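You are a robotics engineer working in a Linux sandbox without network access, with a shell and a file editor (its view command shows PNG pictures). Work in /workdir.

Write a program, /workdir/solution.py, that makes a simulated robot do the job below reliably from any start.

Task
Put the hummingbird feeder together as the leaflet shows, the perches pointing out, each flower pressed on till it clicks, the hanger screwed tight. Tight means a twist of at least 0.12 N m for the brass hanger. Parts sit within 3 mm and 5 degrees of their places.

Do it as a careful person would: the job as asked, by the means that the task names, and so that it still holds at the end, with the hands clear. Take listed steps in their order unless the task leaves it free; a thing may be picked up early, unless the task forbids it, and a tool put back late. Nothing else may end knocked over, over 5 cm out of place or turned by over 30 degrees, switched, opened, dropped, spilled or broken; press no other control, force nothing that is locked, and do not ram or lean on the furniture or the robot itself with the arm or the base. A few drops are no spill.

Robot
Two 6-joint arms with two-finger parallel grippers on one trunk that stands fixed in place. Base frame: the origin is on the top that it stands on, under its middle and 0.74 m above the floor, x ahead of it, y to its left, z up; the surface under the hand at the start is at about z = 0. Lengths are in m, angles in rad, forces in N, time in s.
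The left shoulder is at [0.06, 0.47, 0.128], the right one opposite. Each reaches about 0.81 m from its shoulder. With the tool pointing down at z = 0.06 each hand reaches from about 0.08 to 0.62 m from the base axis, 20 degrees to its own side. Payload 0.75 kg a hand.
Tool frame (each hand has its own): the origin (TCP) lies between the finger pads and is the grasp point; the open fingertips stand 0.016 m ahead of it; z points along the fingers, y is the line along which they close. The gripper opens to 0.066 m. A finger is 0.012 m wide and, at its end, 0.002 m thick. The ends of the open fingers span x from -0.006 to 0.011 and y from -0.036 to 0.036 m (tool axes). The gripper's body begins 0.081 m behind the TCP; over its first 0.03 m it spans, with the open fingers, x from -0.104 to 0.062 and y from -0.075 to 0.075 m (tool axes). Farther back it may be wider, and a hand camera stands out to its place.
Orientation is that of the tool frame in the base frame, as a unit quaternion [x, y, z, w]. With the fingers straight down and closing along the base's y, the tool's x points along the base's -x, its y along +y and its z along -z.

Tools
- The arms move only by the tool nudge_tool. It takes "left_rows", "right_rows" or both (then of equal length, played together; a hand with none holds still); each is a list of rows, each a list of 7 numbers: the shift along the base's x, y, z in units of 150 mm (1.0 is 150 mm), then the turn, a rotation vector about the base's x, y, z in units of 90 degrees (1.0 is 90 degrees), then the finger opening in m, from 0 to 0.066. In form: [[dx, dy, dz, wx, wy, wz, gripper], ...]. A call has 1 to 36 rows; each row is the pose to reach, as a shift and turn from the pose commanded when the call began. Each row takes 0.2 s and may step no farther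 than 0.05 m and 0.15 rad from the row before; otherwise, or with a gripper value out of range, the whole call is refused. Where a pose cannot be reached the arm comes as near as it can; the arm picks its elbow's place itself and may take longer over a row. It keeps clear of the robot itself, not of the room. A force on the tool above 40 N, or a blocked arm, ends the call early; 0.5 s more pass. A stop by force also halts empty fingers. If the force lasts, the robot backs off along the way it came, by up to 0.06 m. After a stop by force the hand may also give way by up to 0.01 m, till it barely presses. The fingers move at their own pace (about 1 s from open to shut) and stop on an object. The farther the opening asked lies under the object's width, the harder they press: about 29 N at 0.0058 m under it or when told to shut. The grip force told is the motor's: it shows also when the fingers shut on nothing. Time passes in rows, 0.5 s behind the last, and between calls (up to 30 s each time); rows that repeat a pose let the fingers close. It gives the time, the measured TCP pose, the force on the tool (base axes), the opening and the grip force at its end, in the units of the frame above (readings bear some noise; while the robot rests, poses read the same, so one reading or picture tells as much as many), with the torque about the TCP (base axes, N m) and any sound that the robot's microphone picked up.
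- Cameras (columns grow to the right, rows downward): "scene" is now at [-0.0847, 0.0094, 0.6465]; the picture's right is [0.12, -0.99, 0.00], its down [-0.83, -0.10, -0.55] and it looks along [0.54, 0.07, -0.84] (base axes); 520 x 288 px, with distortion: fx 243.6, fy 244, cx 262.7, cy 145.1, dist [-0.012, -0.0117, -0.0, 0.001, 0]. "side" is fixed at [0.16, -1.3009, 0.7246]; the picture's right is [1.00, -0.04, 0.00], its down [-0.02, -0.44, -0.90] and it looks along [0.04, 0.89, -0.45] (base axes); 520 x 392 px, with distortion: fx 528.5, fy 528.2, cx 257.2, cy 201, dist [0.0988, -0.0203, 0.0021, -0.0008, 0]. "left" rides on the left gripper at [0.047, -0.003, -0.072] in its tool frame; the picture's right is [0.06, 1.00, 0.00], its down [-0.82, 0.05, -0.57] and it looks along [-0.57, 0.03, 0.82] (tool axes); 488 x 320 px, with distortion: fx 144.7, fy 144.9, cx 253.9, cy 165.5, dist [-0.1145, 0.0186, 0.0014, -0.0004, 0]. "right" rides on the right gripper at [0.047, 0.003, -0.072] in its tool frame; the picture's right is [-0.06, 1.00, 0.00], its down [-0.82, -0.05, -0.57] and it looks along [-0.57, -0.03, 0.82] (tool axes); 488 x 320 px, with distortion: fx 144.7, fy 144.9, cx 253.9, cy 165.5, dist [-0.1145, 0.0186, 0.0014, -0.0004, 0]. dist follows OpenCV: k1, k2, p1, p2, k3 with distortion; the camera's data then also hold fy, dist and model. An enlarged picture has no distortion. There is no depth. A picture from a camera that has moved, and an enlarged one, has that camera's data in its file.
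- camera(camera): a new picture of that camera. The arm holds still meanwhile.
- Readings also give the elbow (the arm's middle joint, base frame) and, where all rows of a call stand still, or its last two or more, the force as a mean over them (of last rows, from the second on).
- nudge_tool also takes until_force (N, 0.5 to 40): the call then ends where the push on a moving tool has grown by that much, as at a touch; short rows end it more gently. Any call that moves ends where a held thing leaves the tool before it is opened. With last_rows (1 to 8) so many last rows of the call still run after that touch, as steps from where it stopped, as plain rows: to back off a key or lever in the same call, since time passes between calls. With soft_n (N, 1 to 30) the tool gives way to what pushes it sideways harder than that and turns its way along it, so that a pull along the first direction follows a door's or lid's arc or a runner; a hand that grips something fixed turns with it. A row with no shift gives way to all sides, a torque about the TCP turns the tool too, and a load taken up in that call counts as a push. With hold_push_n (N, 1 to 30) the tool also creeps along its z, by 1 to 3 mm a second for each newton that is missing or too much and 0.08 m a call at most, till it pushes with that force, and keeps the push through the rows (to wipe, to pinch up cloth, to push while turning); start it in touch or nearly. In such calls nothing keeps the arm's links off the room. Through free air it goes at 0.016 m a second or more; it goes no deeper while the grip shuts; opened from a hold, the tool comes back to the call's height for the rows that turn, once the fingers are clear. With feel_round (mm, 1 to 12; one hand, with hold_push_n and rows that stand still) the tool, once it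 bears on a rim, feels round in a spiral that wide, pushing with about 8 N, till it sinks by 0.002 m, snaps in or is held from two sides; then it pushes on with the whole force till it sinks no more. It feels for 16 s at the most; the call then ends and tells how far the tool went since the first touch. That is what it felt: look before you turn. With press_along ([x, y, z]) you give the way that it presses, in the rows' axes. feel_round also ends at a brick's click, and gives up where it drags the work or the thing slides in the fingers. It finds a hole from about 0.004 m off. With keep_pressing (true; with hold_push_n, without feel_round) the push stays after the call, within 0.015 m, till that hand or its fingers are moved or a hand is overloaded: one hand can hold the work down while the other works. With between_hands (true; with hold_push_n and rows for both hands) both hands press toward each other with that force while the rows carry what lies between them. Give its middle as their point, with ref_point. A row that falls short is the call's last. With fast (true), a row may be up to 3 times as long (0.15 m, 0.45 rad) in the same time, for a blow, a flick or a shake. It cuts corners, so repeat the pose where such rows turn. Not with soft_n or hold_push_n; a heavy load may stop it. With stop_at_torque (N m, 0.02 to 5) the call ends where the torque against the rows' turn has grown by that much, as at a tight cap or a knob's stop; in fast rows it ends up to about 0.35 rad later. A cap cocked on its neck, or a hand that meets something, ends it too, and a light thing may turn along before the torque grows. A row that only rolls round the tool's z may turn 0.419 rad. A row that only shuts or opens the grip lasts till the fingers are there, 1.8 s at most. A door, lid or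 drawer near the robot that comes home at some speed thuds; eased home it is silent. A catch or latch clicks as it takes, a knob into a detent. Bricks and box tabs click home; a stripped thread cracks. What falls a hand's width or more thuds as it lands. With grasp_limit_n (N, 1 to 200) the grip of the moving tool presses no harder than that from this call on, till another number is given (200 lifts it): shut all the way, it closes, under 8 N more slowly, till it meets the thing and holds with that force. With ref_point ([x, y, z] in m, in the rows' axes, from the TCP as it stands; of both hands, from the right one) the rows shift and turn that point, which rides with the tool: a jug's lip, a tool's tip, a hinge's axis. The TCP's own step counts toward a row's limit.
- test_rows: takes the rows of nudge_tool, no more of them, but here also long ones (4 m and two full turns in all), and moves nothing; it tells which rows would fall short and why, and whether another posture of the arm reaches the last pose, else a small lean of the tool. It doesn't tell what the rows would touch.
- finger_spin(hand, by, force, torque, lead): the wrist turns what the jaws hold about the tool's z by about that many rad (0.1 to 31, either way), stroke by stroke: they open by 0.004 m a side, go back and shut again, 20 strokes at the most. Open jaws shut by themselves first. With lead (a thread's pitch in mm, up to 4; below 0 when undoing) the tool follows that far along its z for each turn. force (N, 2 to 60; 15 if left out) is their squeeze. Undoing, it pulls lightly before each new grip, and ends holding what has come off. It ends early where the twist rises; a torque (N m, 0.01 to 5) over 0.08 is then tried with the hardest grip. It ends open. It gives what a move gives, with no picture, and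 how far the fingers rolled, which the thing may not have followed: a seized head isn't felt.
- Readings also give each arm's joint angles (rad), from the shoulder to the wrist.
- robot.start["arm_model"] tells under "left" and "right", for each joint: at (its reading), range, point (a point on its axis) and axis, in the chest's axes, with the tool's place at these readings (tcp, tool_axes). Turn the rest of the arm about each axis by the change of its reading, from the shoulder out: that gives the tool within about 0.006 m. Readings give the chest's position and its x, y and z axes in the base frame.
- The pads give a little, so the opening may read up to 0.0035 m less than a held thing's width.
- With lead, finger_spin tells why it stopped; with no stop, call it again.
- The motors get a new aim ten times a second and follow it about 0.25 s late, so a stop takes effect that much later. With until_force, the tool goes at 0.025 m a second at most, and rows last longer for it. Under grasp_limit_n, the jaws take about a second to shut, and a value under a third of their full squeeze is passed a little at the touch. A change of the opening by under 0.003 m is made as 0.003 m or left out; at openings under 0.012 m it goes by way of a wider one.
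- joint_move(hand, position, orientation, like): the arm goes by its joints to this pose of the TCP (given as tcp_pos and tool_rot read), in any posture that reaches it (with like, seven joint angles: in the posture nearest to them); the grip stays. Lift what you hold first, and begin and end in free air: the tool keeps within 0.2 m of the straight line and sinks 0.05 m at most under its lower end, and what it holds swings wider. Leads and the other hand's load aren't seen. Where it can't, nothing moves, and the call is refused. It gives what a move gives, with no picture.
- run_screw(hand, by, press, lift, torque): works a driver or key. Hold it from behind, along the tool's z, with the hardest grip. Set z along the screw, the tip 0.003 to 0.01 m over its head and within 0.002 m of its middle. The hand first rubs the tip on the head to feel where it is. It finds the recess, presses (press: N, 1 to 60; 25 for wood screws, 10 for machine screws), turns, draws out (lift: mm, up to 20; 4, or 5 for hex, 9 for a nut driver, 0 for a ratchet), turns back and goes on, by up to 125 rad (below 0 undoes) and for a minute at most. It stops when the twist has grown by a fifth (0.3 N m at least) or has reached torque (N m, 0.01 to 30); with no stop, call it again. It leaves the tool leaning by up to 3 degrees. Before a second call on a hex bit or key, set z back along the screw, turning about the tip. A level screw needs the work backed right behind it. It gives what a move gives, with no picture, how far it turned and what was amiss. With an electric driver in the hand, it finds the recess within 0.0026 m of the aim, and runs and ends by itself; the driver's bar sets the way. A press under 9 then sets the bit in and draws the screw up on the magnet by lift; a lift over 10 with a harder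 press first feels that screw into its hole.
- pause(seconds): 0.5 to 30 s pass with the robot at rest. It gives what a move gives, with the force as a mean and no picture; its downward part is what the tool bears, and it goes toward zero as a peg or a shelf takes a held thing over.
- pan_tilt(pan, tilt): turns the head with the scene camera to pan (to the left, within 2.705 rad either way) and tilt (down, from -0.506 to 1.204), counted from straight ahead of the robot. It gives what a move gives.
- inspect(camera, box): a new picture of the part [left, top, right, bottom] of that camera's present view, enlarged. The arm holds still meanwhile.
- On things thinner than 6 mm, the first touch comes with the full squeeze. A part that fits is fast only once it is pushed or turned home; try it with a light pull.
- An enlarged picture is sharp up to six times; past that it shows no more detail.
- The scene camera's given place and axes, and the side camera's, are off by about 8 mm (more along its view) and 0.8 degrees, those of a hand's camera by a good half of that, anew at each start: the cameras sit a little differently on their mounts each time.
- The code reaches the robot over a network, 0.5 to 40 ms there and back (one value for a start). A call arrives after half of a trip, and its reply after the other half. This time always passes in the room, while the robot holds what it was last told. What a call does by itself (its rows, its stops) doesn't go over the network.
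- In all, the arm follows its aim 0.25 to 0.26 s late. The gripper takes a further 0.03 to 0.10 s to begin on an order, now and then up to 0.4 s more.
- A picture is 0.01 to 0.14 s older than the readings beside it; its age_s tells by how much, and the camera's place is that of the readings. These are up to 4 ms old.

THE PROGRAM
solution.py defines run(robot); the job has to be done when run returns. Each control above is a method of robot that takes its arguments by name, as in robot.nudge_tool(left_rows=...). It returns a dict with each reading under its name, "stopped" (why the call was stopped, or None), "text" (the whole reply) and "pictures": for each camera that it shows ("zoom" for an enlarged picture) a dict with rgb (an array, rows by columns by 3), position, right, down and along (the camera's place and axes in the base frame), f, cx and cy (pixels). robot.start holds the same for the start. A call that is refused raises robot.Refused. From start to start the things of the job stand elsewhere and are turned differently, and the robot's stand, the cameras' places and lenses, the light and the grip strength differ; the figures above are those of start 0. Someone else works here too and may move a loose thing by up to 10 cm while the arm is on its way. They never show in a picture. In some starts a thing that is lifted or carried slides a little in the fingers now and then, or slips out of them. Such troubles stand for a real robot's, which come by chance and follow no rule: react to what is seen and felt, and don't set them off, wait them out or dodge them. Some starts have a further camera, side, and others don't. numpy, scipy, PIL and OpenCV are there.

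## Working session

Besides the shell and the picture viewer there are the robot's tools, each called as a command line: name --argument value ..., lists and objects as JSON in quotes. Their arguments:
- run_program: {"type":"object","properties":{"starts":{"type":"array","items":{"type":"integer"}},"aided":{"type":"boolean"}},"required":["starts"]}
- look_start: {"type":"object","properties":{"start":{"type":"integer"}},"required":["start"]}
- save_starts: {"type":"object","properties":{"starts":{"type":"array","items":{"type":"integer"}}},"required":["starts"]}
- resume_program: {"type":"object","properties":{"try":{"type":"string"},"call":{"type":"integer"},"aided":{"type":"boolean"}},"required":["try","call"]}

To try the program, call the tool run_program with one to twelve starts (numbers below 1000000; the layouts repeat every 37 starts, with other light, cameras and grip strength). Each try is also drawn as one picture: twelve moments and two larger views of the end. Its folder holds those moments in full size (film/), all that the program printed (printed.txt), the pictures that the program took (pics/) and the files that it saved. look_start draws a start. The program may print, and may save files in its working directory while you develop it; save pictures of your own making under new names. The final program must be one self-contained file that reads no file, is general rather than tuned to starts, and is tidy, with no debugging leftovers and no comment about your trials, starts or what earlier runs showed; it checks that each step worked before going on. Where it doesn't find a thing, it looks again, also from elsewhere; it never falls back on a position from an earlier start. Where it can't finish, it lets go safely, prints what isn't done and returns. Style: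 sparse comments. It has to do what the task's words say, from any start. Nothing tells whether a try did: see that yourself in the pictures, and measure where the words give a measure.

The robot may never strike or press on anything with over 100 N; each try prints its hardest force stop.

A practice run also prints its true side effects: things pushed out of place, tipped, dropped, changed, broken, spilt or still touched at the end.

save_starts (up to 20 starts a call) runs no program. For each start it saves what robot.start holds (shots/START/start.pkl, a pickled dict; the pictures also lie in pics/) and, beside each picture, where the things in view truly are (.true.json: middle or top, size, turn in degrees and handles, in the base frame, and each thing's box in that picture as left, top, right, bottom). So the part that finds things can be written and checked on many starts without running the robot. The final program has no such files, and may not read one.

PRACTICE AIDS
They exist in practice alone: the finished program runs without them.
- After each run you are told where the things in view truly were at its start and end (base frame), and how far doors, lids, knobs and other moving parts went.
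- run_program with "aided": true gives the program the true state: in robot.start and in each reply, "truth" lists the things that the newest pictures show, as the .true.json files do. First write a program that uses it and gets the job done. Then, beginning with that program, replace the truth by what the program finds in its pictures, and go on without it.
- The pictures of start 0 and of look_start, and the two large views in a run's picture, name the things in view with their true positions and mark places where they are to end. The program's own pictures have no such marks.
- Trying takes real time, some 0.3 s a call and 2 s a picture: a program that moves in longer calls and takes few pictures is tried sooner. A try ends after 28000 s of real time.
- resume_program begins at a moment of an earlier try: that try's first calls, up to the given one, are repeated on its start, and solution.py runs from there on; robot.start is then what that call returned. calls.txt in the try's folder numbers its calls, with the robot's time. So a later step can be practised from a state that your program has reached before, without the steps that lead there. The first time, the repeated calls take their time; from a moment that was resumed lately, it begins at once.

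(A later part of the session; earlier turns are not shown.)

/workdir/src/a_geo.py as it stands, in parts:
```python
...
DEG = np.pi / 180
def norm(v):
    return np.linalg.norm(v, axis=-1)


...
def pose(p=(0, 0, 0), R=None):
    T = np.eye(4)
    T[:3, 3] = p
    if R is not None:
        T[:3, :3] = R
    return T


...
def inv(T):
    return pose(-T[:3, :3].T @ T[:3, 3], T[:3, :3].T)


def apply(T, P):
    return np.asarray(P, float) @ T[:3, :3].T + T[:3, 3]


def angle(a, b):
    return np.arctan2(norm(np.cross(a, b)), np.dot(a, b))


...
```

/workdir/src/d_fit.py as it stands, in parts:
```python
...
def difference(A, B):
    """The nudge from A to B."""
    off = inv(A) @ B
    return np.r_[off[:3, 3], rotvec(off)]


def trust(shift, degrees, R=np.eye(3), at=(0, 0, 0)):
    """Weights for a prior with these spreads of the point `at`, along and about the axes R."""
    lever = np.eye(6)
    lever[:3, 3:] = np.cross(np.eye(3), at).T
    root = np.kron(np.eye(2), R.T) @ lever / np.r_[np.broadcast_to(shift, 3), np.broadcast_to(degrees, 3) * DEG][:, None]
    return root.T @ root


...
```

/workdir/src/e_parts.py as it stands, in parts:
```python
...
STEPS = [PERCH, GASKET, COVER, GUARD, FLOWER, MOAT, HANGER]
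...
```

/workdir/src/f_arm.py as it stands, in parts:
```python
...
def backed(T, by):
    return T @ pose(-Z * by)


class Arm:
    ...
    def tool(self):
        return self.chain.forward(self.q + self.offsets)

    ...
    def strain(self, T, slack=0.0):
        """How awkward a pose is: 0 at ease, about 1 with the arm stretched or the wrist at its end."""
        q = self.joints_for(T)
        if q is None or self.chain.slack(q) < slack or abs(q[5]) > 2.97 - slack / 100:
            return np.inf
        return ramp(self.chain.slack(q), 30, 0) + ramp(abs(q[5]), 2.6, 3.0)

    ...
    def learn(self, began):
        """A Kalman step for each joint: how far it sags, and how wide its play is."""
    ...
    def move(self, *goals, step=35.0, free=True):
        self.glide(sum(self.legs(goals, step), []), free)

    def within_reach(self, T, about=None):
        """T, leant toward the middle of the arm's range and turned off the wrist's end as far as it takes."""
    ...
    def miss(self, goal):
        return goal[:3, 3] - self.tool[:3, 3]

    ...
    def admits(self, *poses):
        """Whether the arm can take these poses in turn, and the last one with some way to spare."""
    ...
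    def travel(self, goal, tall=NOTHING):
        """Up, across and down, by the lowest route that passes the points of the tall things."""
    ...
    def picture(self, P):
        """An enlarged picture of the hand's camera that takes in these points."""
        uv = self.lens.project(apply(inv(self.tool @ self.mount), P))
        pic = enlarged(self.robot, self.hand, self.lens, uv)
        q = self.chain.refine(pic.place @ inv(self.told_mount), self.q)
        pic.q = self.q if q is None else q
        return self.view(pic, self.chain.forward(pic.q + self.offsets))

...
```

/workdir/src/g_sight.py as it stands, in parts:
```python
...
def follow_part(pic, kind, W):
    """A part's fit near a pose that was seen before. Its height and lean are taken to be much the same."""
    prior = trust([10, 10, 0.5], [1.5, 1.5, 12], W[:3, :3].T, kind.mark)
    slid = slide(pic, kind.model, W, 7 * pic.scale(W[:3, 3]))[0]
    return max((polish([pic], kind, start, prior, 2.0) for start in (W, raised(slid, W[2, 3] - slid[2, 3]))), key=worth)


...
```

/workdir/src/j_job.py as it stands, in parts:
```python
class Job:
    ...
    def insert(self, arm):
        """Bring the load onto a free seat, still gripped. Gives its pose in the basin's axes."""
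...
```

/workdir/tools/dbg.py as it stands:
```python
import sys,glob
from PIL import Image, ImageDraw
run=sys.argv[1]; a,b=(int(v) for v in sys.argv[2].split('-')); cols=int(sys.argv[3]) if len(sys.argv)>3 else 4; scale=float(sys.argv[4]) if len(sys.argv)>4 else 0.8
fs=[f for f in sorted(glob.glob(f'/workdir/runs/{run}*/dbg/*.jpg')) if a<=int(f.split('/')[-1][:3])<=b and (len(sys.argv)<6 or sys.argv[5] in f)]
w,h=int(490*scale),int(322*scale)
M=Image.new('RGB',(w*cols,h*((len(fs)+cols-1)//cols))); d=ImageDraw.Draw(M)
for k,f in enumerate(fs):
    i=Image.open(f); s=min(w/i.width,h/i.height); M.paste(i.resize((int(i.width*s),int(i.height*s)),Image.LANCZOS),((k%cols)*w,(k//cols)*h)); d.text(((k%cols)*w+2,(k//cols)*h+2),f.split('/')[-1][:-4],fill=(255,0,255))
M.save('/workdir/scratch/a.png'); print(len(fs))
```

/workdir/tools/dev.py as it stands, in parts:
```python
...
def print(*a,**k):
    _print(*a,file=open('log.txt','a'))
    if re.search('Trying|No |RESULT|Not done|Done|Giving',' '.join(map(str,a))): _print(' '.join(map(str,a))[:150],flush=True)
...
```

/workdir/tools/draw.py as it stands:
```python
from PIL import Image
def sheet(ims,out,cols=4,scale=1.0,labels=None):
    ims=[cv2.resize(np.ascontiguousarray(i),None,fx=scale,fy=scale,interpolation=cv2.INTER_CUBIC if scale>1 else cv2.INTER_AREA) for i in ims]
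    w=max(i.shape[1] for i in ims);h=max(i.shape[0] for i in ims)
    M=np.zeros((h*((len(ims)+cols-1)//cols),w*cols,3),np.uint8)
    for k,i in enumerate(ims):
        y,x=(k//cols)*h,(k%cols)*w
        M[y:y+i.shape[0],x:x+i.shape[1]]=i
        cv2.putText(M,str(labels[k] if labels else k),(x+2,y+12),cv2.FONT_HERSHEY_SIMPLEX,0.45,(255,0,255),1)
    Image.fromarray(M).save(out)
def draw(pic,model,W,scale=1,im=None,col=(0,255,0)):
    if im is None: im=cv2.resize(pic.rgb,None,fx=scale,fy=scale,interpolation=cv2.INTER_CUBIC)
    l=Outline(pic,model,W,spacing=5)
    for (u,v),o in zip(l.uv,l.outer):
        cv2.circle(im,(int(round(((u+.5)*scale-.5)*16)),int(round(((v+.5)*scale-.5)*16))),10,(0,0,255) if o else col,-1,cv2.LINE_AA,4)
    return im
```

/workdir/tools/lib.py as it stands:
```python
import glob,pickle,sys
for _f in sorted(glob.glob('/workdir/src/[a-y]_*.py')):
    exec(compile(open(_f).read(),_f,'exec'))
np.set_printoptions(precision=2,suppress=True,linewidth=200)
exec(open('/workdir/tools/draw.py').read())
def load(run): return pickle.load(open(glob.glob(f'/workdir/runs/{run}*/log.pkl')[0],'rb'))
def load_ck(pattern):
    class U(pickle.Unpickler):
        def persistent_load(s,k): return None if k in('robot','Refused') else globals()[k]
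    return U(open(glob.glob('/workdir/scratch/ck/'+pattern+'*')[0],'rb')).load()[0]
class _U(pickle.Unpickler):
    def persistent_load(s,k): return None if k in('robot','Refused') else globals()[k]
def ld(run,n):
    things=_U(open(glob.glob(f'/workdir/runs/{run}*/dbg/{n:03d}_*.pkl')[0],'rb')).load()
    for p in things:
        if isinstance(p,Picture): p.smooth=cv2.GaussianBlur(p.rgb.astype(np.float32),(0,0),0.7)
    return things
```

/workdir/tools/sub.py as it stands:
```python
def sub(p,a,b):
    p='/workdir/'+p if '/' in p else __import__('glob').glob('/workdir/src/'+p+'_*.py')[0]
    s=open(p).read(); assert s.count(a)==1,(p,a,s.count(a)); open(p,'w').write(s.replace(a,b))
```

```bash
cd /workdir && grep -E "stroke|hanger" runs/036_start4/log.txt | cut -c1-300; grep -E "Trying|No |SHORT|>>" runs/036_start4/log.txt | cut -c1-200; awk '/CHECKPOINT cover/,/CHECKPOINT ant moat/' runs/036_start4/log.txt | grep -E "lower|seat|press|confirm" | cut -c1-300
```

```text
[ 116   137] identify hanger #34 #35 score 0.96/0.51 share 1.00 [447.2 407.9  25.9] tilt 100@-122 yaw -31
[ 863   956] identify hanger #175 #176 score 0.97/0.50 share 1.00 [447.  407.6  26.8] tilt 99@-122 yaw -32
[ 865   961]   follow hanger #177 score 0.90/0.89 share 1.00 [ 2.3 -1.7  1.5  0.3 -0.3  0.9]
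[ 885   987] identify hanger #179 #180 score 0.92/0.89 share 1.00 [336.6 423.3   1.1] tilt 1@-3 yaw 146
[ 887   992]   follow hanger #181 score 0.88/0.74 share 1.00 [-0.5  0.2 -0.8 -0.4  0.3  0.9]
[ 919  1025]   follow hanger #185 score 0.89/0.95 share 1.00 [ 0.2 -0.7  0.2 -0.3  0.2 -3. ]
[ 919  1025]   follow hanger #186 score 0.89/0.95 share 1.00 [ -0.2  -0.7   0.2  -0.3   0.3 -32.8]
[ 919  1025]   follow hanger #187 score 0.70/0.73 share 1.00 [-0.4 -0.2  0.2  1.3  0.2 -1.5]
[ 919  1025]   follow hanger #188 score 0.67/0.80 share 1.00 [-0.6 -0.2  0.3  0.4  0.4 -8.3]
[ 919  1025]   follow hanger #189 score 0.67/0.94 share 1.00 [ -0.8   0.    0.3  -0.5   1.1 -13.5]
[ 919  1025]   follow hanger #190 score 0.89/0.95 share 1.00 [-0.5  0.5  0.2  0.3 -0.2 26.8]
[ 948  1061]   stroke -5/15 1/17 8/16 9/17 12/20 7/17 8/17 7/16 9/19 1/17 14/16 4/19 6/18 10/17 9/17 7/20 10/18 9/18 tips [ -2.7   2.8 106.5]
[ 978  1101]   stroke 4/11 0/18 6/20 4/16 8/19 7/17 6/18 8/17 7/20 8/15 8/18 10/20 8/15 9/18 5/19 6/19 8/16 6/17 tips [ -4.6   1.8 108.1]
[1008  1140]   stroke 5/17 -10/16 7/17 3/18 8/18 6/17 5/18 9/18 6/17 5/16 8/18 9/18 9/17 7/19 8/16 5/19 7/18 7/17 tips [ -2.1   3.3 105. ]
[1028  1168]   stroke -4/9 -5/16 9/16 25/21 29/20 33/20 26/24 26/21 tips [  1.9  17.  104.4]
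[1029  1170]   confirm hanger True real 1789
[1031  1174] CHECKPOINT hanger call 1031 t 1174.3
Done: the feeder is together and the hanger is tight.
Trying again: the views of the left hand do not agree
[ 638   704]    >> nudge_tool heard: snap
[ 666   736]    >> nudge_tool heard: snap
[ 718   796]    >> nudge_tool heard: snap
[ 816   903]    >> nudge_tool heard: snap
[ 403   468]   lower [ 0.  -1.9 18.4] [-0.2 -0.2 19.1] ![ 0.2  0.8 14.6]F0 ![0.8 0.7 9.9]F3
[ 407   473]   seat ![0.9 1.2 4.9]F8 ![0.9 1.2 4.9]F14 ![0.9 1.2 4.8]F18 ![0.9 1.2 4.8]F23
[ 411   477]   confirm bee guard True real 663
[ 437   506]   lower [-0.1  0.7 20.5] [-0.1 -0.3 18.3] [-0.6 -0.4 18.2] [-0.9 -0.1 18.5] [ 0.8 -1.2 18.5] ![ 1.2 -1.4 13.3]F2 ![ 1.2 -1.6 11.7]F3
[ 439   509]   seat ![ 0.8 -1.7  3. ]F2 ![ 0.8 -1.1  1.4]F8
[ 443   513]   confirm bee guard True real 712
[ 469   542]   lower [ 1.9  2.3 24.2] [ 1.3  0.5 18.5] [-0.5  0.6 18.1] [-0.6  1.3 23. ] [-0.4  0.5 18.8] ![ 0.  -1.1 10.5]F3 ![ 0.1 -0.7  6.6]F-2
[ 471   544]   seat ![-0.   0.2  1.3]F1 ![-0.   0.1  1.2]F4
[ 475   548]   confirm bee guard True real 761
[ 499   580]   lower [ 0.9  0.3 19.8] [ 0.6 -0.5 19.3] [ 0.4  0.2 18. ] [ 0.2 -1.2 18.1] [ 1.1  0.5 21.7] ![-0.8 -0.5 12.8]F2 ![-0.4 -0.7  9.7]F3
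[ 501   582]   seat ![-0.2 -0.7  1. ]F5 ![-0.1 -0.6  1. ]F4
[ 505   586]   confirm bee guard True real 809
[ 516   600] identify flower #122 #123 score 1.00/0.71 share 1.00 [ 127.8 -103.1    0.8] tilt 0@-88 yaw 42
[ 522   605]   follow flower #124 score 0.95/0.47 share 1.00 [-0.8  0.4  0.2 -0.2 -0.   0.1]
[ 552   630]   lower [-0.5 -0.5 21.9] [ 0.3 -0.4 20.9] [ 0.2  0.2 22.6] ![ 0.3  1.8 19.5]F12 ![ 0.   1.8 19. ]F13 ![-0.4 -1.1 20.5]F-2 [-0.2 -0.9 20.9] [ 0.1 -0.8 21. ] [ 0.8 -0.8 22.2] [ 0.2 -1.2 18.9] [-0.5 -0.3 22. ] ![-1.   0.5 18.9]F7 ![-0.6  1.  18. ]F11 ![-1.  -1.1 23.1]F-4
[ 577   648]   lower [-0.4  1.4 23.3] [-0.1  0.9 22. ] [ 0.   0.1 20.3] [ 0.4  0.4 21.8] ![ 0.9  1.8 18.9]F8 ![ 1.5  2.  18.1]F11 ![ 1.  -0.  18.2]F-0 [ 0.7 -2.1 21.9] [-0.1 -0.6 22. ] [-0.8 -0.9 21.3] [-0.4 -0.8 21.2] [-0.5 -0.7 21.3] ![-1.  -0.1 18.6]F7 ![-0.7  0.6 17.9]F11 ![-0.9 -1.1 18.5]F-1
[ 603   666]   lower [ 0.1  1.3 21.9] [-1.2  0.7 21.4] [-0.7  0.3 22.6] [-0.6  0.1 19.4] [-0.2  3.7 22.9] ![-1.2  1.1 19.3]F9 ![-1.   1.6 19.2]F9 ![-1.1 -2.2 19. ]F-1 [ 0.3 -0.1 25.9] [ 1.  -1.3 22.5] [ 0.5 -1.2 21.2] [ 0.4 -1.1 21.2] [ 0.3 -1.4 21.2] ![-0.4 -0.6 18.3]F8 ![ 0.7  0.2 16.7]F10 ![ 0.4 
[ 621   682]   lower [ 0.6  0.5 21. ] [ 0.6  0.  21.4] [ 1.2  1.2 21.9] ![ 2.8  2.  18.3]F7 ![ 3.1  3.1 17.9]F7 ![ 0.2  1.2 20.9]F-4 [-1.4  0.5 22. ] [-1.7 -0.1 21.2] [-2.2 -1.6 21.8] [-1.3 -0.9 22.3] ![-1.1 -0.4 19. ]F4 ![-0.  -0.4 13.2]F2
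[ 623   684]   seat ![0.8 0.5 2.2]F6 ![0.8 0.8 1.9]F7
[ 629   689]   follow flower #134 score 0.99/0.92 share 1.00 [-0.5  1.9  2.4  3.7 -0.2  3.6]
[ 638   704]    press 8 [149.9  11.2  73.8] [ 0.6 -0.9 15.9]
[ 640   707]   pressed True
[ 640   707]   confirm flower True real 1004
[ 644   712] identify flower #135 #136 score 0.98/0.74 share 1.00 [ 226.6 -166.4   10.7] tilt 0@-90 yaw 26
[ 646   715]   follow flower #137 score 0.90/0.49 share 1.00 [ 0.  -0.1 -0.   0.1  0.1  0.2]
[ 664   734]   lower [ 1.4 -0.7 23.8] [ 0.8  0.1 22.8] [ 0.   1.1 22.8] [-0.6 -0.9 21.4] [-0.1 -1.  21.3] ![-0.2 -0.2 16.1]F2 ![-0.6 -1.2 12. ]F2
[ 668   739]   seat ![0.3 0.1 3.3]F6 ![ 0.  -0.1  2.3]F13 ![ 0.  -0.1  2.3]F15 ![ 0.  -0.1  2.2]F19
[ 672   743]   follow flower #141 score 0.99/0.92 share 1.00 [ 1.3 -0.2  1.9  1.3 -2.7  0.1]
[ 672   743]   confirm flower True real 1059
[ 675   749] no guess flower [446.9 397.9] #142
[ 675   749] no guess flower [415.4 355.9] #143
[ 680   758] identify flower #144 #145 score 0.97/0.74 share 1.00 [ 222.8 -262.3   10.3] tilt 0@-138 yaw 63
[ 685   762]   follow flower #146 score 0.91/0.42 share 1.00 [ 0.1 -0.3 -0.1 -0.3 -0.2 -0.1]
[ 716   793]   lower [ 2.3 -0.3 22. ] [ 2.1 -0.3 19.6] [ 1.3 -0.4 20.4] [ 0.6  0.7 23.8] [ 0.2  1.1 22.4] ![ 0.1 -0.  18.8]F4 ![ 0.7 -0.4 17.6]F10 ![ 0.  -1.4 19.4]F-2 [-0.6 -1.  19.6] [ 0.1 -0.7 19.7] [ 0.4 -0.6 21. ] [ 0.4 -0.4 21.3] [ 0.5 -0.3 21.4] ![ 0.6 -0.7 17.5]F7 ![ 0.2 -0.9 13. ]F2
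[ 720   798]   seat ![ 1.2 -1.3  3.5]F4 ![ 1.5 -1.5  2.3]F10 ![ 1.6 -1.6  2.2]F13 ![ 2.  -1.7  1.8]F18
[ 726   803]   follow flower #150 score 1.00/0.94 share 1.00 [ 1.3  0.3  1.  -1.2 -3.3 -0.4]
[ 726   803]   confirm flower True real 1140
[ 742   818] identify flower #151 #152 NONE
[ 744   823] identify flower #153 #154 NONE
[ 751   833] identify flower #155 #156 score 1.00/0.75 share 1.00 [ 116.6 -339.4    2. ] tilt 0@-49 yaw 35
[ 756   838]   follow flower #157 score 0.92/0.48 share 1.00 [ 0.1  0.1 -1.3  0.4 -0.1 -0. ]
[ 787   870]   lower [ 0.7 -0.2 17.3] [-0.3 -1.4 15.1] [ 0.1 -0.8 20.1] [ 0.7 -0.4 23.1] [ 1.2 -0.9 20.7] ![ 0.3  0.4 18.4]F5 ![ 1.1  1.2 17.8]F7 ![ 0.7  1.1 20.7]F-1 [ 0.   0.3 20.9] [-0.2  1.3 19.9] [-0.2  1.3 20.4] [-0.3  1.1 20.4] [-0.5  0.1 21. ] ![-0.7  1.2 19. ]F3 ![ 1.1  2.2 18.9]F6 ![ 1.8  
[ 802   881]   lower [-0.4 -0.6 22.8] [-0.9  0.6 22.4] [ 1.5 -0.2 20.2] [ 2.3 -0.4 21.4] [ 1.  -0.6 22.3] ![ 1.1 -0.3 14.3]F2 ![ 1.  -0.2 11.3]F3
[ 804   884]   seat ![2.8 2.2 7.8]F10 ![2.9 0.7 1.9]F7
[ 808   888]   follow flower #163 score 1.00/0.99 share 1.00 [ 1.8  0.3  2.1  0.1 -3.9  5.9]
[ 816   903]    press 8 [209.8  76.3  74.3] [-0.5 -5.7 10.7]
[ 818   905]   pressed True
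[ 818   905]   confirm flower True real 1271
[ 820   910] CHECKPOINT flower call 820 t 910.5
[ 846   936]   lower [ 0.9  0.4 35.2] [ 0.3  0.5 34.7] [ 0.2 -1.1 39.1] [ 0.4 -1.3 38.4] [ 0.2 -1.3 38. ] ![ 0.1  0.  30.7]F2 ![ 0.2  0.1 26.9]F2
[ 848   939]   seat ![ 0.2 -0.7  1.6]F7 ![ 0.3 -0.9  1.5]F9
[ 852   943]   confirm ant moat True real 1316
```

```bash
cd /workdir && for s in 2 4; do awk '/CHECKPOINT cover/,/CHECKPOINT flower/' runs/036_start$s/log.txt | grep -B1 -E "confirm bee" | grep follow| cut -c1-200;  done; awk '/CHECKPOINT bee/,/CHECKPOINT flower/' runs/036_start4/log.txt | grep -E "held|feeder|vantage|grasp" | cut -c1-200; tail -25 runs/036_start4/printed.txt | cut -c1-250
```

```text
[ 466   528]   follow bee guard #108 score 1.00/0.86 share 1.00 [ 0.2  0.6 -0.1  1.3  0.6 -0.5]
[ 493   564]   follow bee guard #115 score 0.99/0.86 share 1.00 [ 0.2  0.5 -0.1  0.7 -1.1 -1.2]
[ 536   619]   follow bee guard #122 score 0.98/0.94 share 1.00 [ 0.7  0.1  0.3 -1.3 -2.5 -3.1]
[ 594   688]   follow bee guard #131 score 0.90/0.93 share 1.00 [ 0.5 -0.2  0.2  0.7 -1.2 -0.1]
[ 411   477]   follow bee guard #98 score 0.93/0.88 share 1.00 [ 0.7  0.3  0.   0.2 -0.8 -0.2]
[ 443   513]   follow bee guard #105 score 0.96/0.93 share 1.00 [ 0.4  0.8  0.1  0.8 -0.2 -0.2]
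[ 475   548]   follow bee guard #112 score 1.00/0.97 share 1.00 [ 0.6  0.5 -0.2  1.3 -0.6  1.2]
[ 505   586]   follow bee guard #119 score 0.98/0.95 share 1.00 [ 1.  -0.2 -0.  -0.2 -1.7 -0.3]
[ 512   592]   feeder #120 score 0.96/0.82 share 1.00 [177.1  36.5  -5.5] tilt 1@34 yaw 47
[ 519   602]   grasp right lay width 35.4 pitch 0 tilt 0 side -48 skew [0. 0. 0.] tests 26
[ 532   612]   vantage [-21.  -13.6  45. ] tilt 1 side 33 at [150.3   6.   67. ]
[ 535   615]   held #125 score 0.87/0.56 share 0.83 hold moved [1.6 0.  0.2] [ 0.4 -0.2  0.1]
[ 536   615]   feeder #126 score 0.92/0.80 share 0.50 [-1.1  2.4 -1.3 -0.6 -0.5 -0. ]
[ 556   631]   vantage [-21.  -13.6  45. ] tilt 1 side 33 at [145.4   5.9  65.4]
[ 559   633]   held #127 score 0.82/0.52 share 0.89 hold moved [-0.1 -0.  -0.7] [-2.6 -0.7  0.2]
[ 560   633]   feeder #128 score 0.93/0.78 share 0.54 [ 0.1 -0.1  0.3  0.1  0.2  0. ]
[ 581   649]   vantage [-20.9 -13.7  45. ] tilt 2 side 33 at [146.    5.6  65.2]
[ 584   650]   held #129 score 0.82/0.50 share 0.89 hold moved [-0.  -0.  -0.8] [-2.4 -1.7  0.1]
[ 585   650]   feeder #130 score 0.93/0.79 share 0.51 [-0.1  0.3 -0.3 -0.1  0.1  0. ]
[ 605   668]   vantage [-20.9 -13.8  45. ] tilt 5 side 33 at [145.7   5.4  64.1]
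[ 607   669]   held #131 score 0.79/0.54 share 0.85 hold moved [ 0.   0.  -0.9] [-3.6 -0.7 -0.1]
[ 608   669]   feeder #132 score 0.91/0.78 share 0.52 [-0.1 -0.   0.2 -0.   0.1 -0. ]
[ 629   689]   feeder #133 score 0.90/0.82 share 0.51 [ 0.5 -0.2  0.8  0.  -0.5  0.2]
[ 644   712]   grasp right lay width 35.4 pitch 0 tilt 0 side 224 skew [0. 0. 0.] tests 45
[ 653   722]   vantage [ 22.8 -10.2  45. ] tilt 0 side 156 at [213.6  11.1  65.9]
[ 655   726]   held #138 score 0.91/0.53 share 0.84 hold moved [0.9 0.  0.5] [ 0.2 -0.2  0.2]
[ 656   726]   feeder #139 score 0.84/0.75 share 0.53 [-0.8 -3.  -1.3  0.1  0.2 -0.3]
[ 672   743]   feeder #140 score 0.89/0.71 share 0.51 [ 0.5  0.4  0.5  0.1  0.1 -0.4]
[ 683   760]   grasp right lay width 35.4 pitch 12 tilt 12 side 225 skew [0. 0. 0.] tests 47
[ 695   769]   vantage [  27.9 -106.4   45. ] tilt 12 side 15 at [142.6  69.8  65.1]
[ 698   776]   held #147 score 0.90/0.52 share 0.87 hold moved [ 0.8 -0.   0.3] [-0.7 -1.3 -0.2]
[ 699   776]   feeder #148 score 0.92/0.80 share 0.72 [-0.5  2.9 -0.1 -0.3  0.1  0.3]
[ 726   803]   feeder #149 score 0.90/0.75 share 0.35 [ 1.9 -0.6  2.5 -0.5 -0.6  0.3]
[ 753   835]   grasp right lay width 35.4 pitch 12 tilt 12 side 236 skew [0. 0. 0.] tests 65
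[ 764   846]   vantage [-70.2 -56.4  45. ] tilt 12 side 39 at [207.6  75.2  67.6]
[ 768   853]   held #158 score 0.77/0.43 share 0.89 hold moved [1.  0.  0.6] [-0.4 -1.1 -0.4]
[ 769   853]   feeder #159 score 0.94/0.78 share 0.62 [-1.6  0.5 -2.5  0.8 -0.1 -0.3]
[ 789   871]   vantage [-70.8 -55.6  45. ] tilt 13 side 38 at [205.9  72.6  65.6]
[ 792   873]   held #160 score 0.85/0.38 share 0.88 hold moved [ 0.   0.  -0.1] [-0.1 -2.5 -0.6]
[ 793   873]   feeder #161 score 0.93/0.77 share 0.63 [ 0.2  0.2  0.3  0.1 -0.2 -0.1]
[ 808   888]   feeder #162 score 0.84/0.82 share 0.57 [ 0.3 -0.3  1.4  0.3  0.3 -0.4]
Trying again: the views of the left hand do not agree
Done: the feeder is together and the hanger is tight.
RESULT real 1808 s
```

```bash
cd /workdir && python3 tools/dbg.py 036_start4 124-135 4 1.0
```

```text
12
```

View /workdir/scratch/a.png

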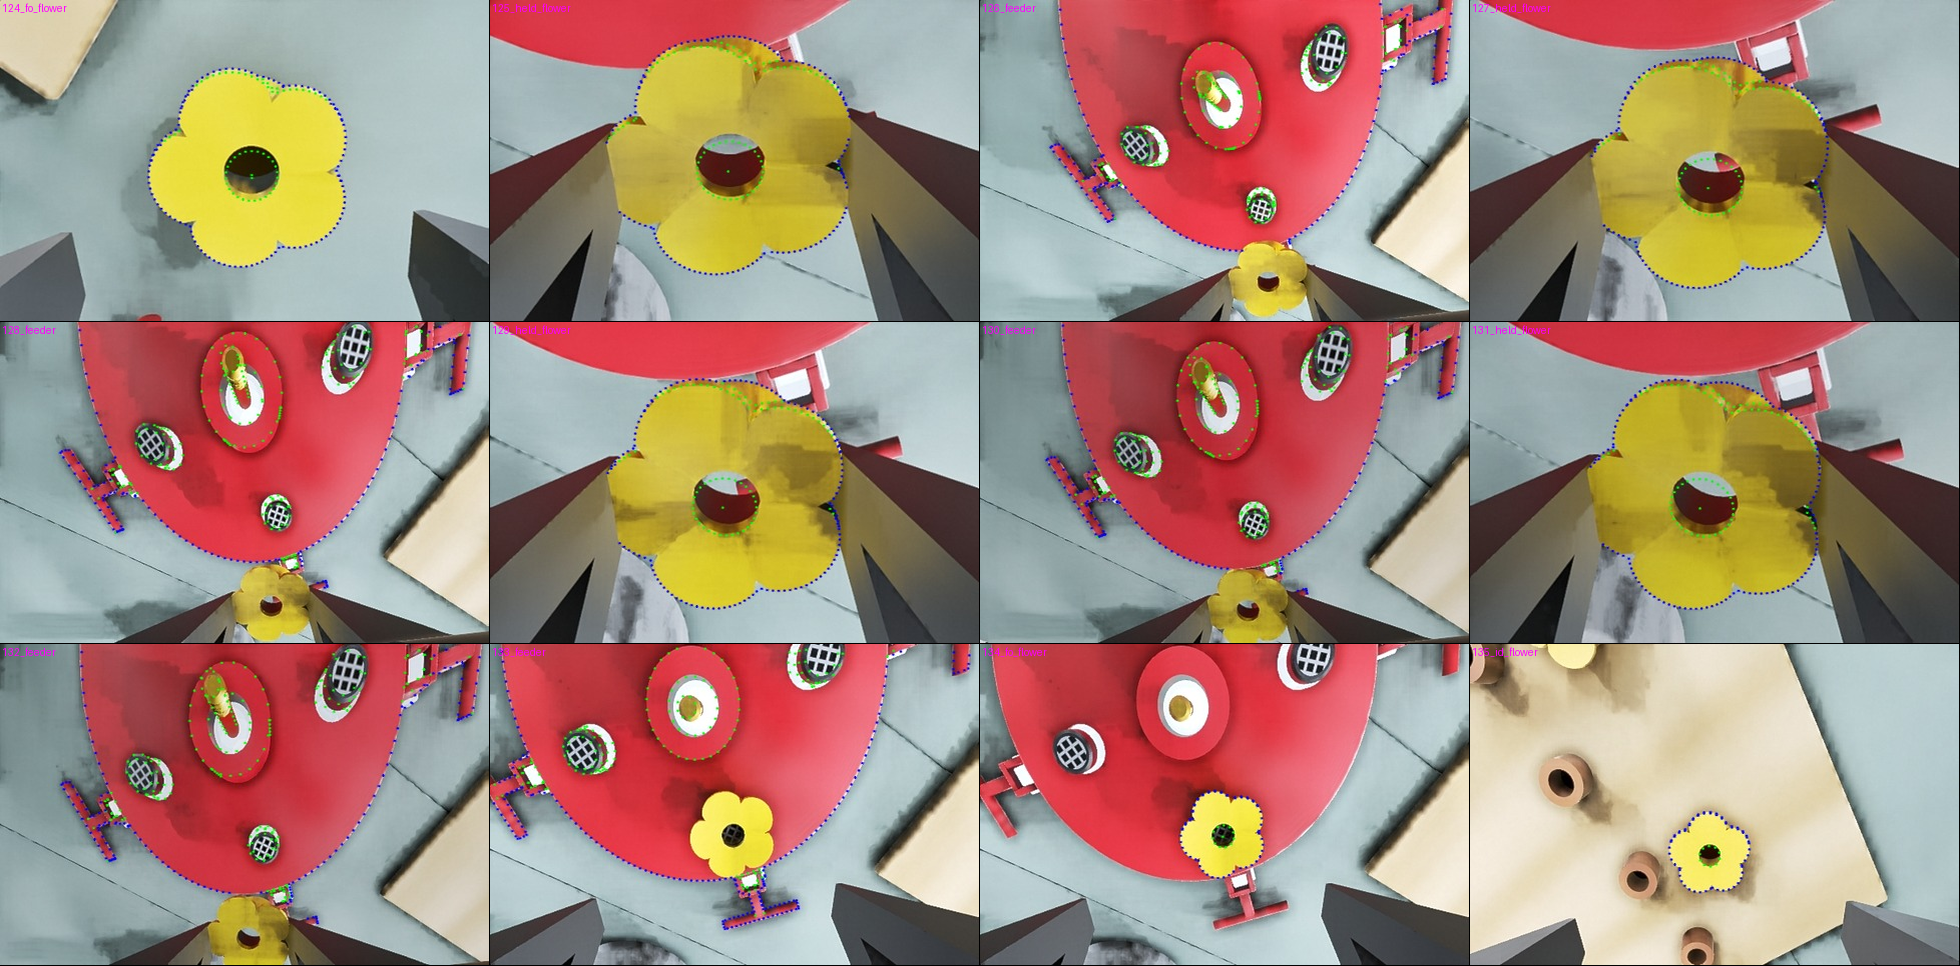

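```bash
cd /workdir && cp -r src scratch/src_036 && cat > scratch/edit1.py <<'EOF'
import sys; sys.path.insert(0,'/workdir/tools')
from sub import sub
# grasp approach distance
sub('i','''    def tool(self, W):
        return W @ inv(self.H) @ self.skew
''','''    def tool(self, W):
        return W @ inv(self.H) @ self.skew

    def stand_off(self):
        """How far back the fingers are well clear of the part."""
        return max(45, 28 - apply(self.H, self.kind.points)[:, 2].min())
''')
sub('j','''                    if arm.admits(backed(T, 45), T):''','''                    if np.isfinite(arm.strain(backed(T, grasp.stand_off()), 3)) and arm.admits(backed(T, grasp.stand_off()), T):''')
sub('j','''        arm.opening = grasp.opening
        back = max(40, 28 - apply(grasp.H, kind.points)[:, 2].min())
        arm.travel(arm.within_reach(backed(T, back)), np.vstack''','''        arm.opening, back = grasp.opening, grasp.stand_off()
        arm.travel(backed(T, back), np.vstack''')
sub('j','arm.move(backed(T, back - 4), backed(T, 14), step=20)','arm.move(arm.within_reach(backed(T, back - 9)), backed(T, 14), step=20)')
# no learning in contact
sub('f','''        if free:
            self.learn(began)''','''        if free and norm(self.force) < 16:
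            self.learn(began)''')
sub('f','''            if norm(self.miss(goal) * [1, 1, 0.5]) < within:''','''            if norm(self.miss(goal) * [1, 1, 0.5]) < within or norm(self.force) > 22:''')
# loose prior for wide parts
sub('g','''    """A part's fit near a pose that was seen before. Its height and lean are taken to be much the same."""
    prior = trust([10, 10, 0.5], [1.5, 1.5, 12], W[:3, :3].T, kind.mark)
''','''    """A part's fit near a pose that was seen before. Only a wide part shows its height and lean in one picture."""
    height, lean = (8, 8) if kind.wide else (0.5, 1.5)
    prior = trust([10, 10, height], [lean, lean, 12], W[:3, :3].T, kind.mark)
''')
sub('e','''        self.bounds = ''','''        self.wide = self.radius > 60
        self.bounds = ''')
sub('e','[pose(Z * 27)], spins=4, entry=11.7, clear=80)','[pose(Z * 27)], spins=4, entry=24.3, clear=80)')
sub('j','''            if norm(off[:2]) < 2.8 and abs(off[2]) < 5 and abs(spin) < 3.6 * DEG and lean < (4 if kind.radius > 50 else 8) * DEG:
''','''            level = off[2] + kind.radius * lean < 4.8 if kind.wide else lean < 8 * DEG
            if norm(off[:2]) < 2.8 and abs(off[2]) < 5 and abs(spin) < 3.6 * DEG and level:
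''')
EOF
python3 scratch/edit1.py && cat > scratch/t1.py <<'EOF'
exec(open('/workdir/tools/lib.py').read())
print([(k.name,round(k.radius)) for k in STEPS])
import re
for run in ['036_start2','036_start4','036_start5','026_start1_','026_start17','026_start2','026_start4']:
    run=run.rstrip('_')
    for f in sorted(glob.glob(f'/workdir/runs/{run}/dbg/*_fo.pkl')):
        n=int(f.split('/')[-1][:3])
        try: pic,kind,W=_U(open(f,'rb')).load()
        except Exception as e: print(run,n,e); continue
        if not kind.wide: continue
        pic.smooth=cv2.GaussianBlur(pic.rgb.astype(np.float32),(0,0),0.7)
        fit=follow_part(pic,kind,W); d=difference(W,fit.W); lean=angle(W[:3,2],fit.W[:3,2])
        print(run,n,kind.name,'z %.0f'%W[2,3],'score %.2f share %.2f'%(fit.score,fit.share),d[:3].round(1),'lean %.1f'%(lean/DEG),'high %.1f'%(d[2]+kind.radius*lean))
EOF
python3 scratch/t1.py
```

```text
[('perch', 40), ('gasket', 70), ('cover', 75), ('bee guard', 17), ('flower', 20), ('ant moat', 26), ('hanger', 69)]
036_start2 65 gasket z 8 score 0.89 share 0.71 [-0.7  0.2 -0.4] lean 0.3 high 0.0
036_start2 69 gasket z 20 score 1.00 share 0.96 [ 0.4 -0.6  2.6] lean 0.9 high 3.7
036_start2 74 cover z 9 score 0.93 share 0.84 [-1.6 -0.1  0.8] lean 0.5 high 1.4
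036_start2 88 cover z 3 score 0.77 share 0.86 [ 0.5 -0.2 -0.5] lean 0.1 high -0.4
036_start2 95 cover z 25 score 0.97 share 1.00 [-0.6  0.6  0.9] lean 0.8 high 2.0
036_start2 179 hanger z 5 score 0.87 share 1.00 [-0.5  0.2  0.7] lean 1.5 high 2.5
036_start2 183 hanger z 88 score 0.67 share 1.00 [ 2.  -1.1  5.9] lean 18.3 high 27.8
036_start2 184 hanger z 88 score 0.81 share 1.00 [ 2.1  0.2 -0.6] lean 8.7 high 9.8
036_start2 185 hanger z 88 score 0.57 share 1.00 [-2.   1.8  7.5] lean 2.5 high 10.4
036_start2 186 hanger z 88 score 0.58 share 1.00 [-1.   2.7  7.7] lean 3.8 high 12.3
036_start2 187 hanger z 88 score 0.60 share 1.00 [0.7 2.8 7.4] lean 2.3 high 10.2
036_start2 188 hanger z 88 score 0.76 share 1.00 [2.3 1.8 7.4] lean 0.8 high 8.4
036_start4 74 gasket z 10 score 0.95 share 0.75 [ 0.3 -0.7 -0.4] lean 0.1 high -0.3
036_start4 78 gasket z 20 score 0.99 share 0.97 [0.5 0.5 3. ] lean 0.9 high 4.1
036_start4 83 cover z 7 score 1.00 share 0.80 [-2.   0.5 -0.1] lean 0.4 high 0.4
036_start4 89 cover z 25 score 0.95 share 1.00 [-0.3  0.6  0.6] lean 0.8 high 1.6
036_start4 177 hanger z 27 score 0.91 share 1.00 [ 2.3 -2.   1.2] lean 0.5 high 1.8
036_start4 181 hanger z 1 score 0.89 share 1.00 [-0.6  0.3 -1.7] lean 0.7 high -0.9
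036_start4 185 hanger z 89 score 0.87 share 1.00 [ 0.2 -0.8  1. ] lean 0.3 high 1.5
036_start4 186 hanger z 89 score 0.88 share 1.00 [-0.2 -0.8  1. ] lean 0.3 high 1.4
036_start4 187 hanger z 89 score 0.83 share 1.00 [-1.4 -0.4  5.8] lean 3.5 high 10.0
036_start4 188 hanger z 89 score 0.80 share 1.00 [ 3.1 -0.3  1.1] lean 10.9 high 14.2
036_start4 189 hanger z 89 score 0.83 share 1.00 [2.4 0.2 4.6] lean 10.1 high 16.6
036_start4 190 hanger z 89 score 0.88 share 1.00 [-0.6  0.6  1. ] lean 0.3 high 1.4
036_start5 70 gasket z 10 score 0.94 share 0.76 [ 0.2 -0.2  0.1] lean 0.2 high 0.4
036_start5 74 gasket z 20 score 0.99 share 0.97 [0.4 0.7 4.9] lean 1.7 high 7.0
036_start5 77 gasket z 25 score 0.90 share 0.72 [-0.  -0.4 -0.2] lean 0.9 high 0.9
036_start5 81 gasket z 21 score 1.00 share 0.97 [-0.7  0.4  2.4] lean 0.6 high 3.1
036_start5 86 cover z 8 score 1.00 share 0.80 [ 1.4  0.4 -0.3] lean 0.6 high 0.5
036_start5 94 cover z 29 score 0.19 share 0.94 [ -3.2 -10.8   6.2] lean 8.7 high 17.6
036_start5 103 cover z 15 score 1.00 share 0.81 [-0.5  0.6 -0.4] lean 0.6 high 0.4
036_start5 111 cover z 26 score 0.29 share 0.58 [ 1.1  2.1 -9.8] lean 5.1 high -3.1
036_start5 116 cover z 10 score 1.00 share 0.78 [ 0.6  0.3 -0. ] lean 0.2 high 0.3
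036_start5 124 cover z 8 score 0.96 share 0.79 [ 0.6  0.1 -0.8] lean 0.3 high -0.3
036_start5 128 cover z 26 score 0.97 share 0.97 [-0.7 -0.6  4.3] lean 3.5 high 8.9
026_start1 74 gasket z 9 score 0.96 share 0.76 [-0.3 -0.2  0.5] lean 0.2 high 0.7
026_start1 78 gasket z 21 score 0.99 share 0.97 [ 0.3 -0.2  2. ] lean 1.1 high 3.4
026_start1 83 cover z 10 score 1.00 share 0.81 [ 0.1  0.4 -0. ] lean 0.4 high 0.5
026_start1 87 cover z 24 score 0.97 share 1.00 [-0.9  0.   2.1] lean 0.2 high 2.3
026_start17 61 gasket z 11 score 0.95 share 0.72 [ 0.5  0.1 -0. ] lean 0.2 high 0.2
026_start17 65 gasket z 20 score 1.00 share 0.97 [0.7 0.3 2.8] lean 0.9 high 3.9
026_start17 70 cover z 7 score 1.00 share 0.79 [0.8 1.1 0.6] lean 0.8 high 1.7
026_start17 74 cover z 24 score 0.95 share 0.96 [0.6 0.4 2.6] lean 0.4 high 3.1
026_start2 67 gasket z 7 score 0.87 share 0.69 [-1.3 -0.1  0. ] lean 0.5 high 0.7
026_start2 71 gasket z 19 score 1.00 share 0.97 [ 0.4 -0.8  3. ] lean 1.1 high 4.3
026_start2 75 gasket z 19 score 0.99 share 0.95 [ 0.6 -0.3  3.3] lean 0.9 high 4.3
026_start2 80 cover z 9 score 1.00 share 0.83 [-1.4 -0.9 -0. ] lean 0.3 high 0.4
026_start2 86 cover z 3 score 0.98 share 0.79 [ 0.5  1.3 -0.5] lean 0.5 high 0.2
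026_start2 90 cover z 23 score 0.96 share 0.99 [ 0.6 -0.1  2.8] lean 0.3 high 3.2
026_start4 65 gasket z 10 score 0.92 share 0.68 [-9.1  7.  -0.8] lean 0.5 high -0.2
026_start4 70 gasket z 10 score 0.95 share 0.74 [-0.2  0.4 -0.6] lean 0.5 high 0.1
026_start4 74 gasket z 21 score 1.00 share 0.97 [1.1 0.6 1.6] lean 0.9 high 2.7
026_start4 79 cover z 7 score 1.00 share 0.81 [-1.9  0.5 -0.4] lean 0.5 high 0.2
026_start4 85 cover z 23 score 0.95 share 1.00 [-0.   0.1  2.5] lean 0.8 high 3.6
```

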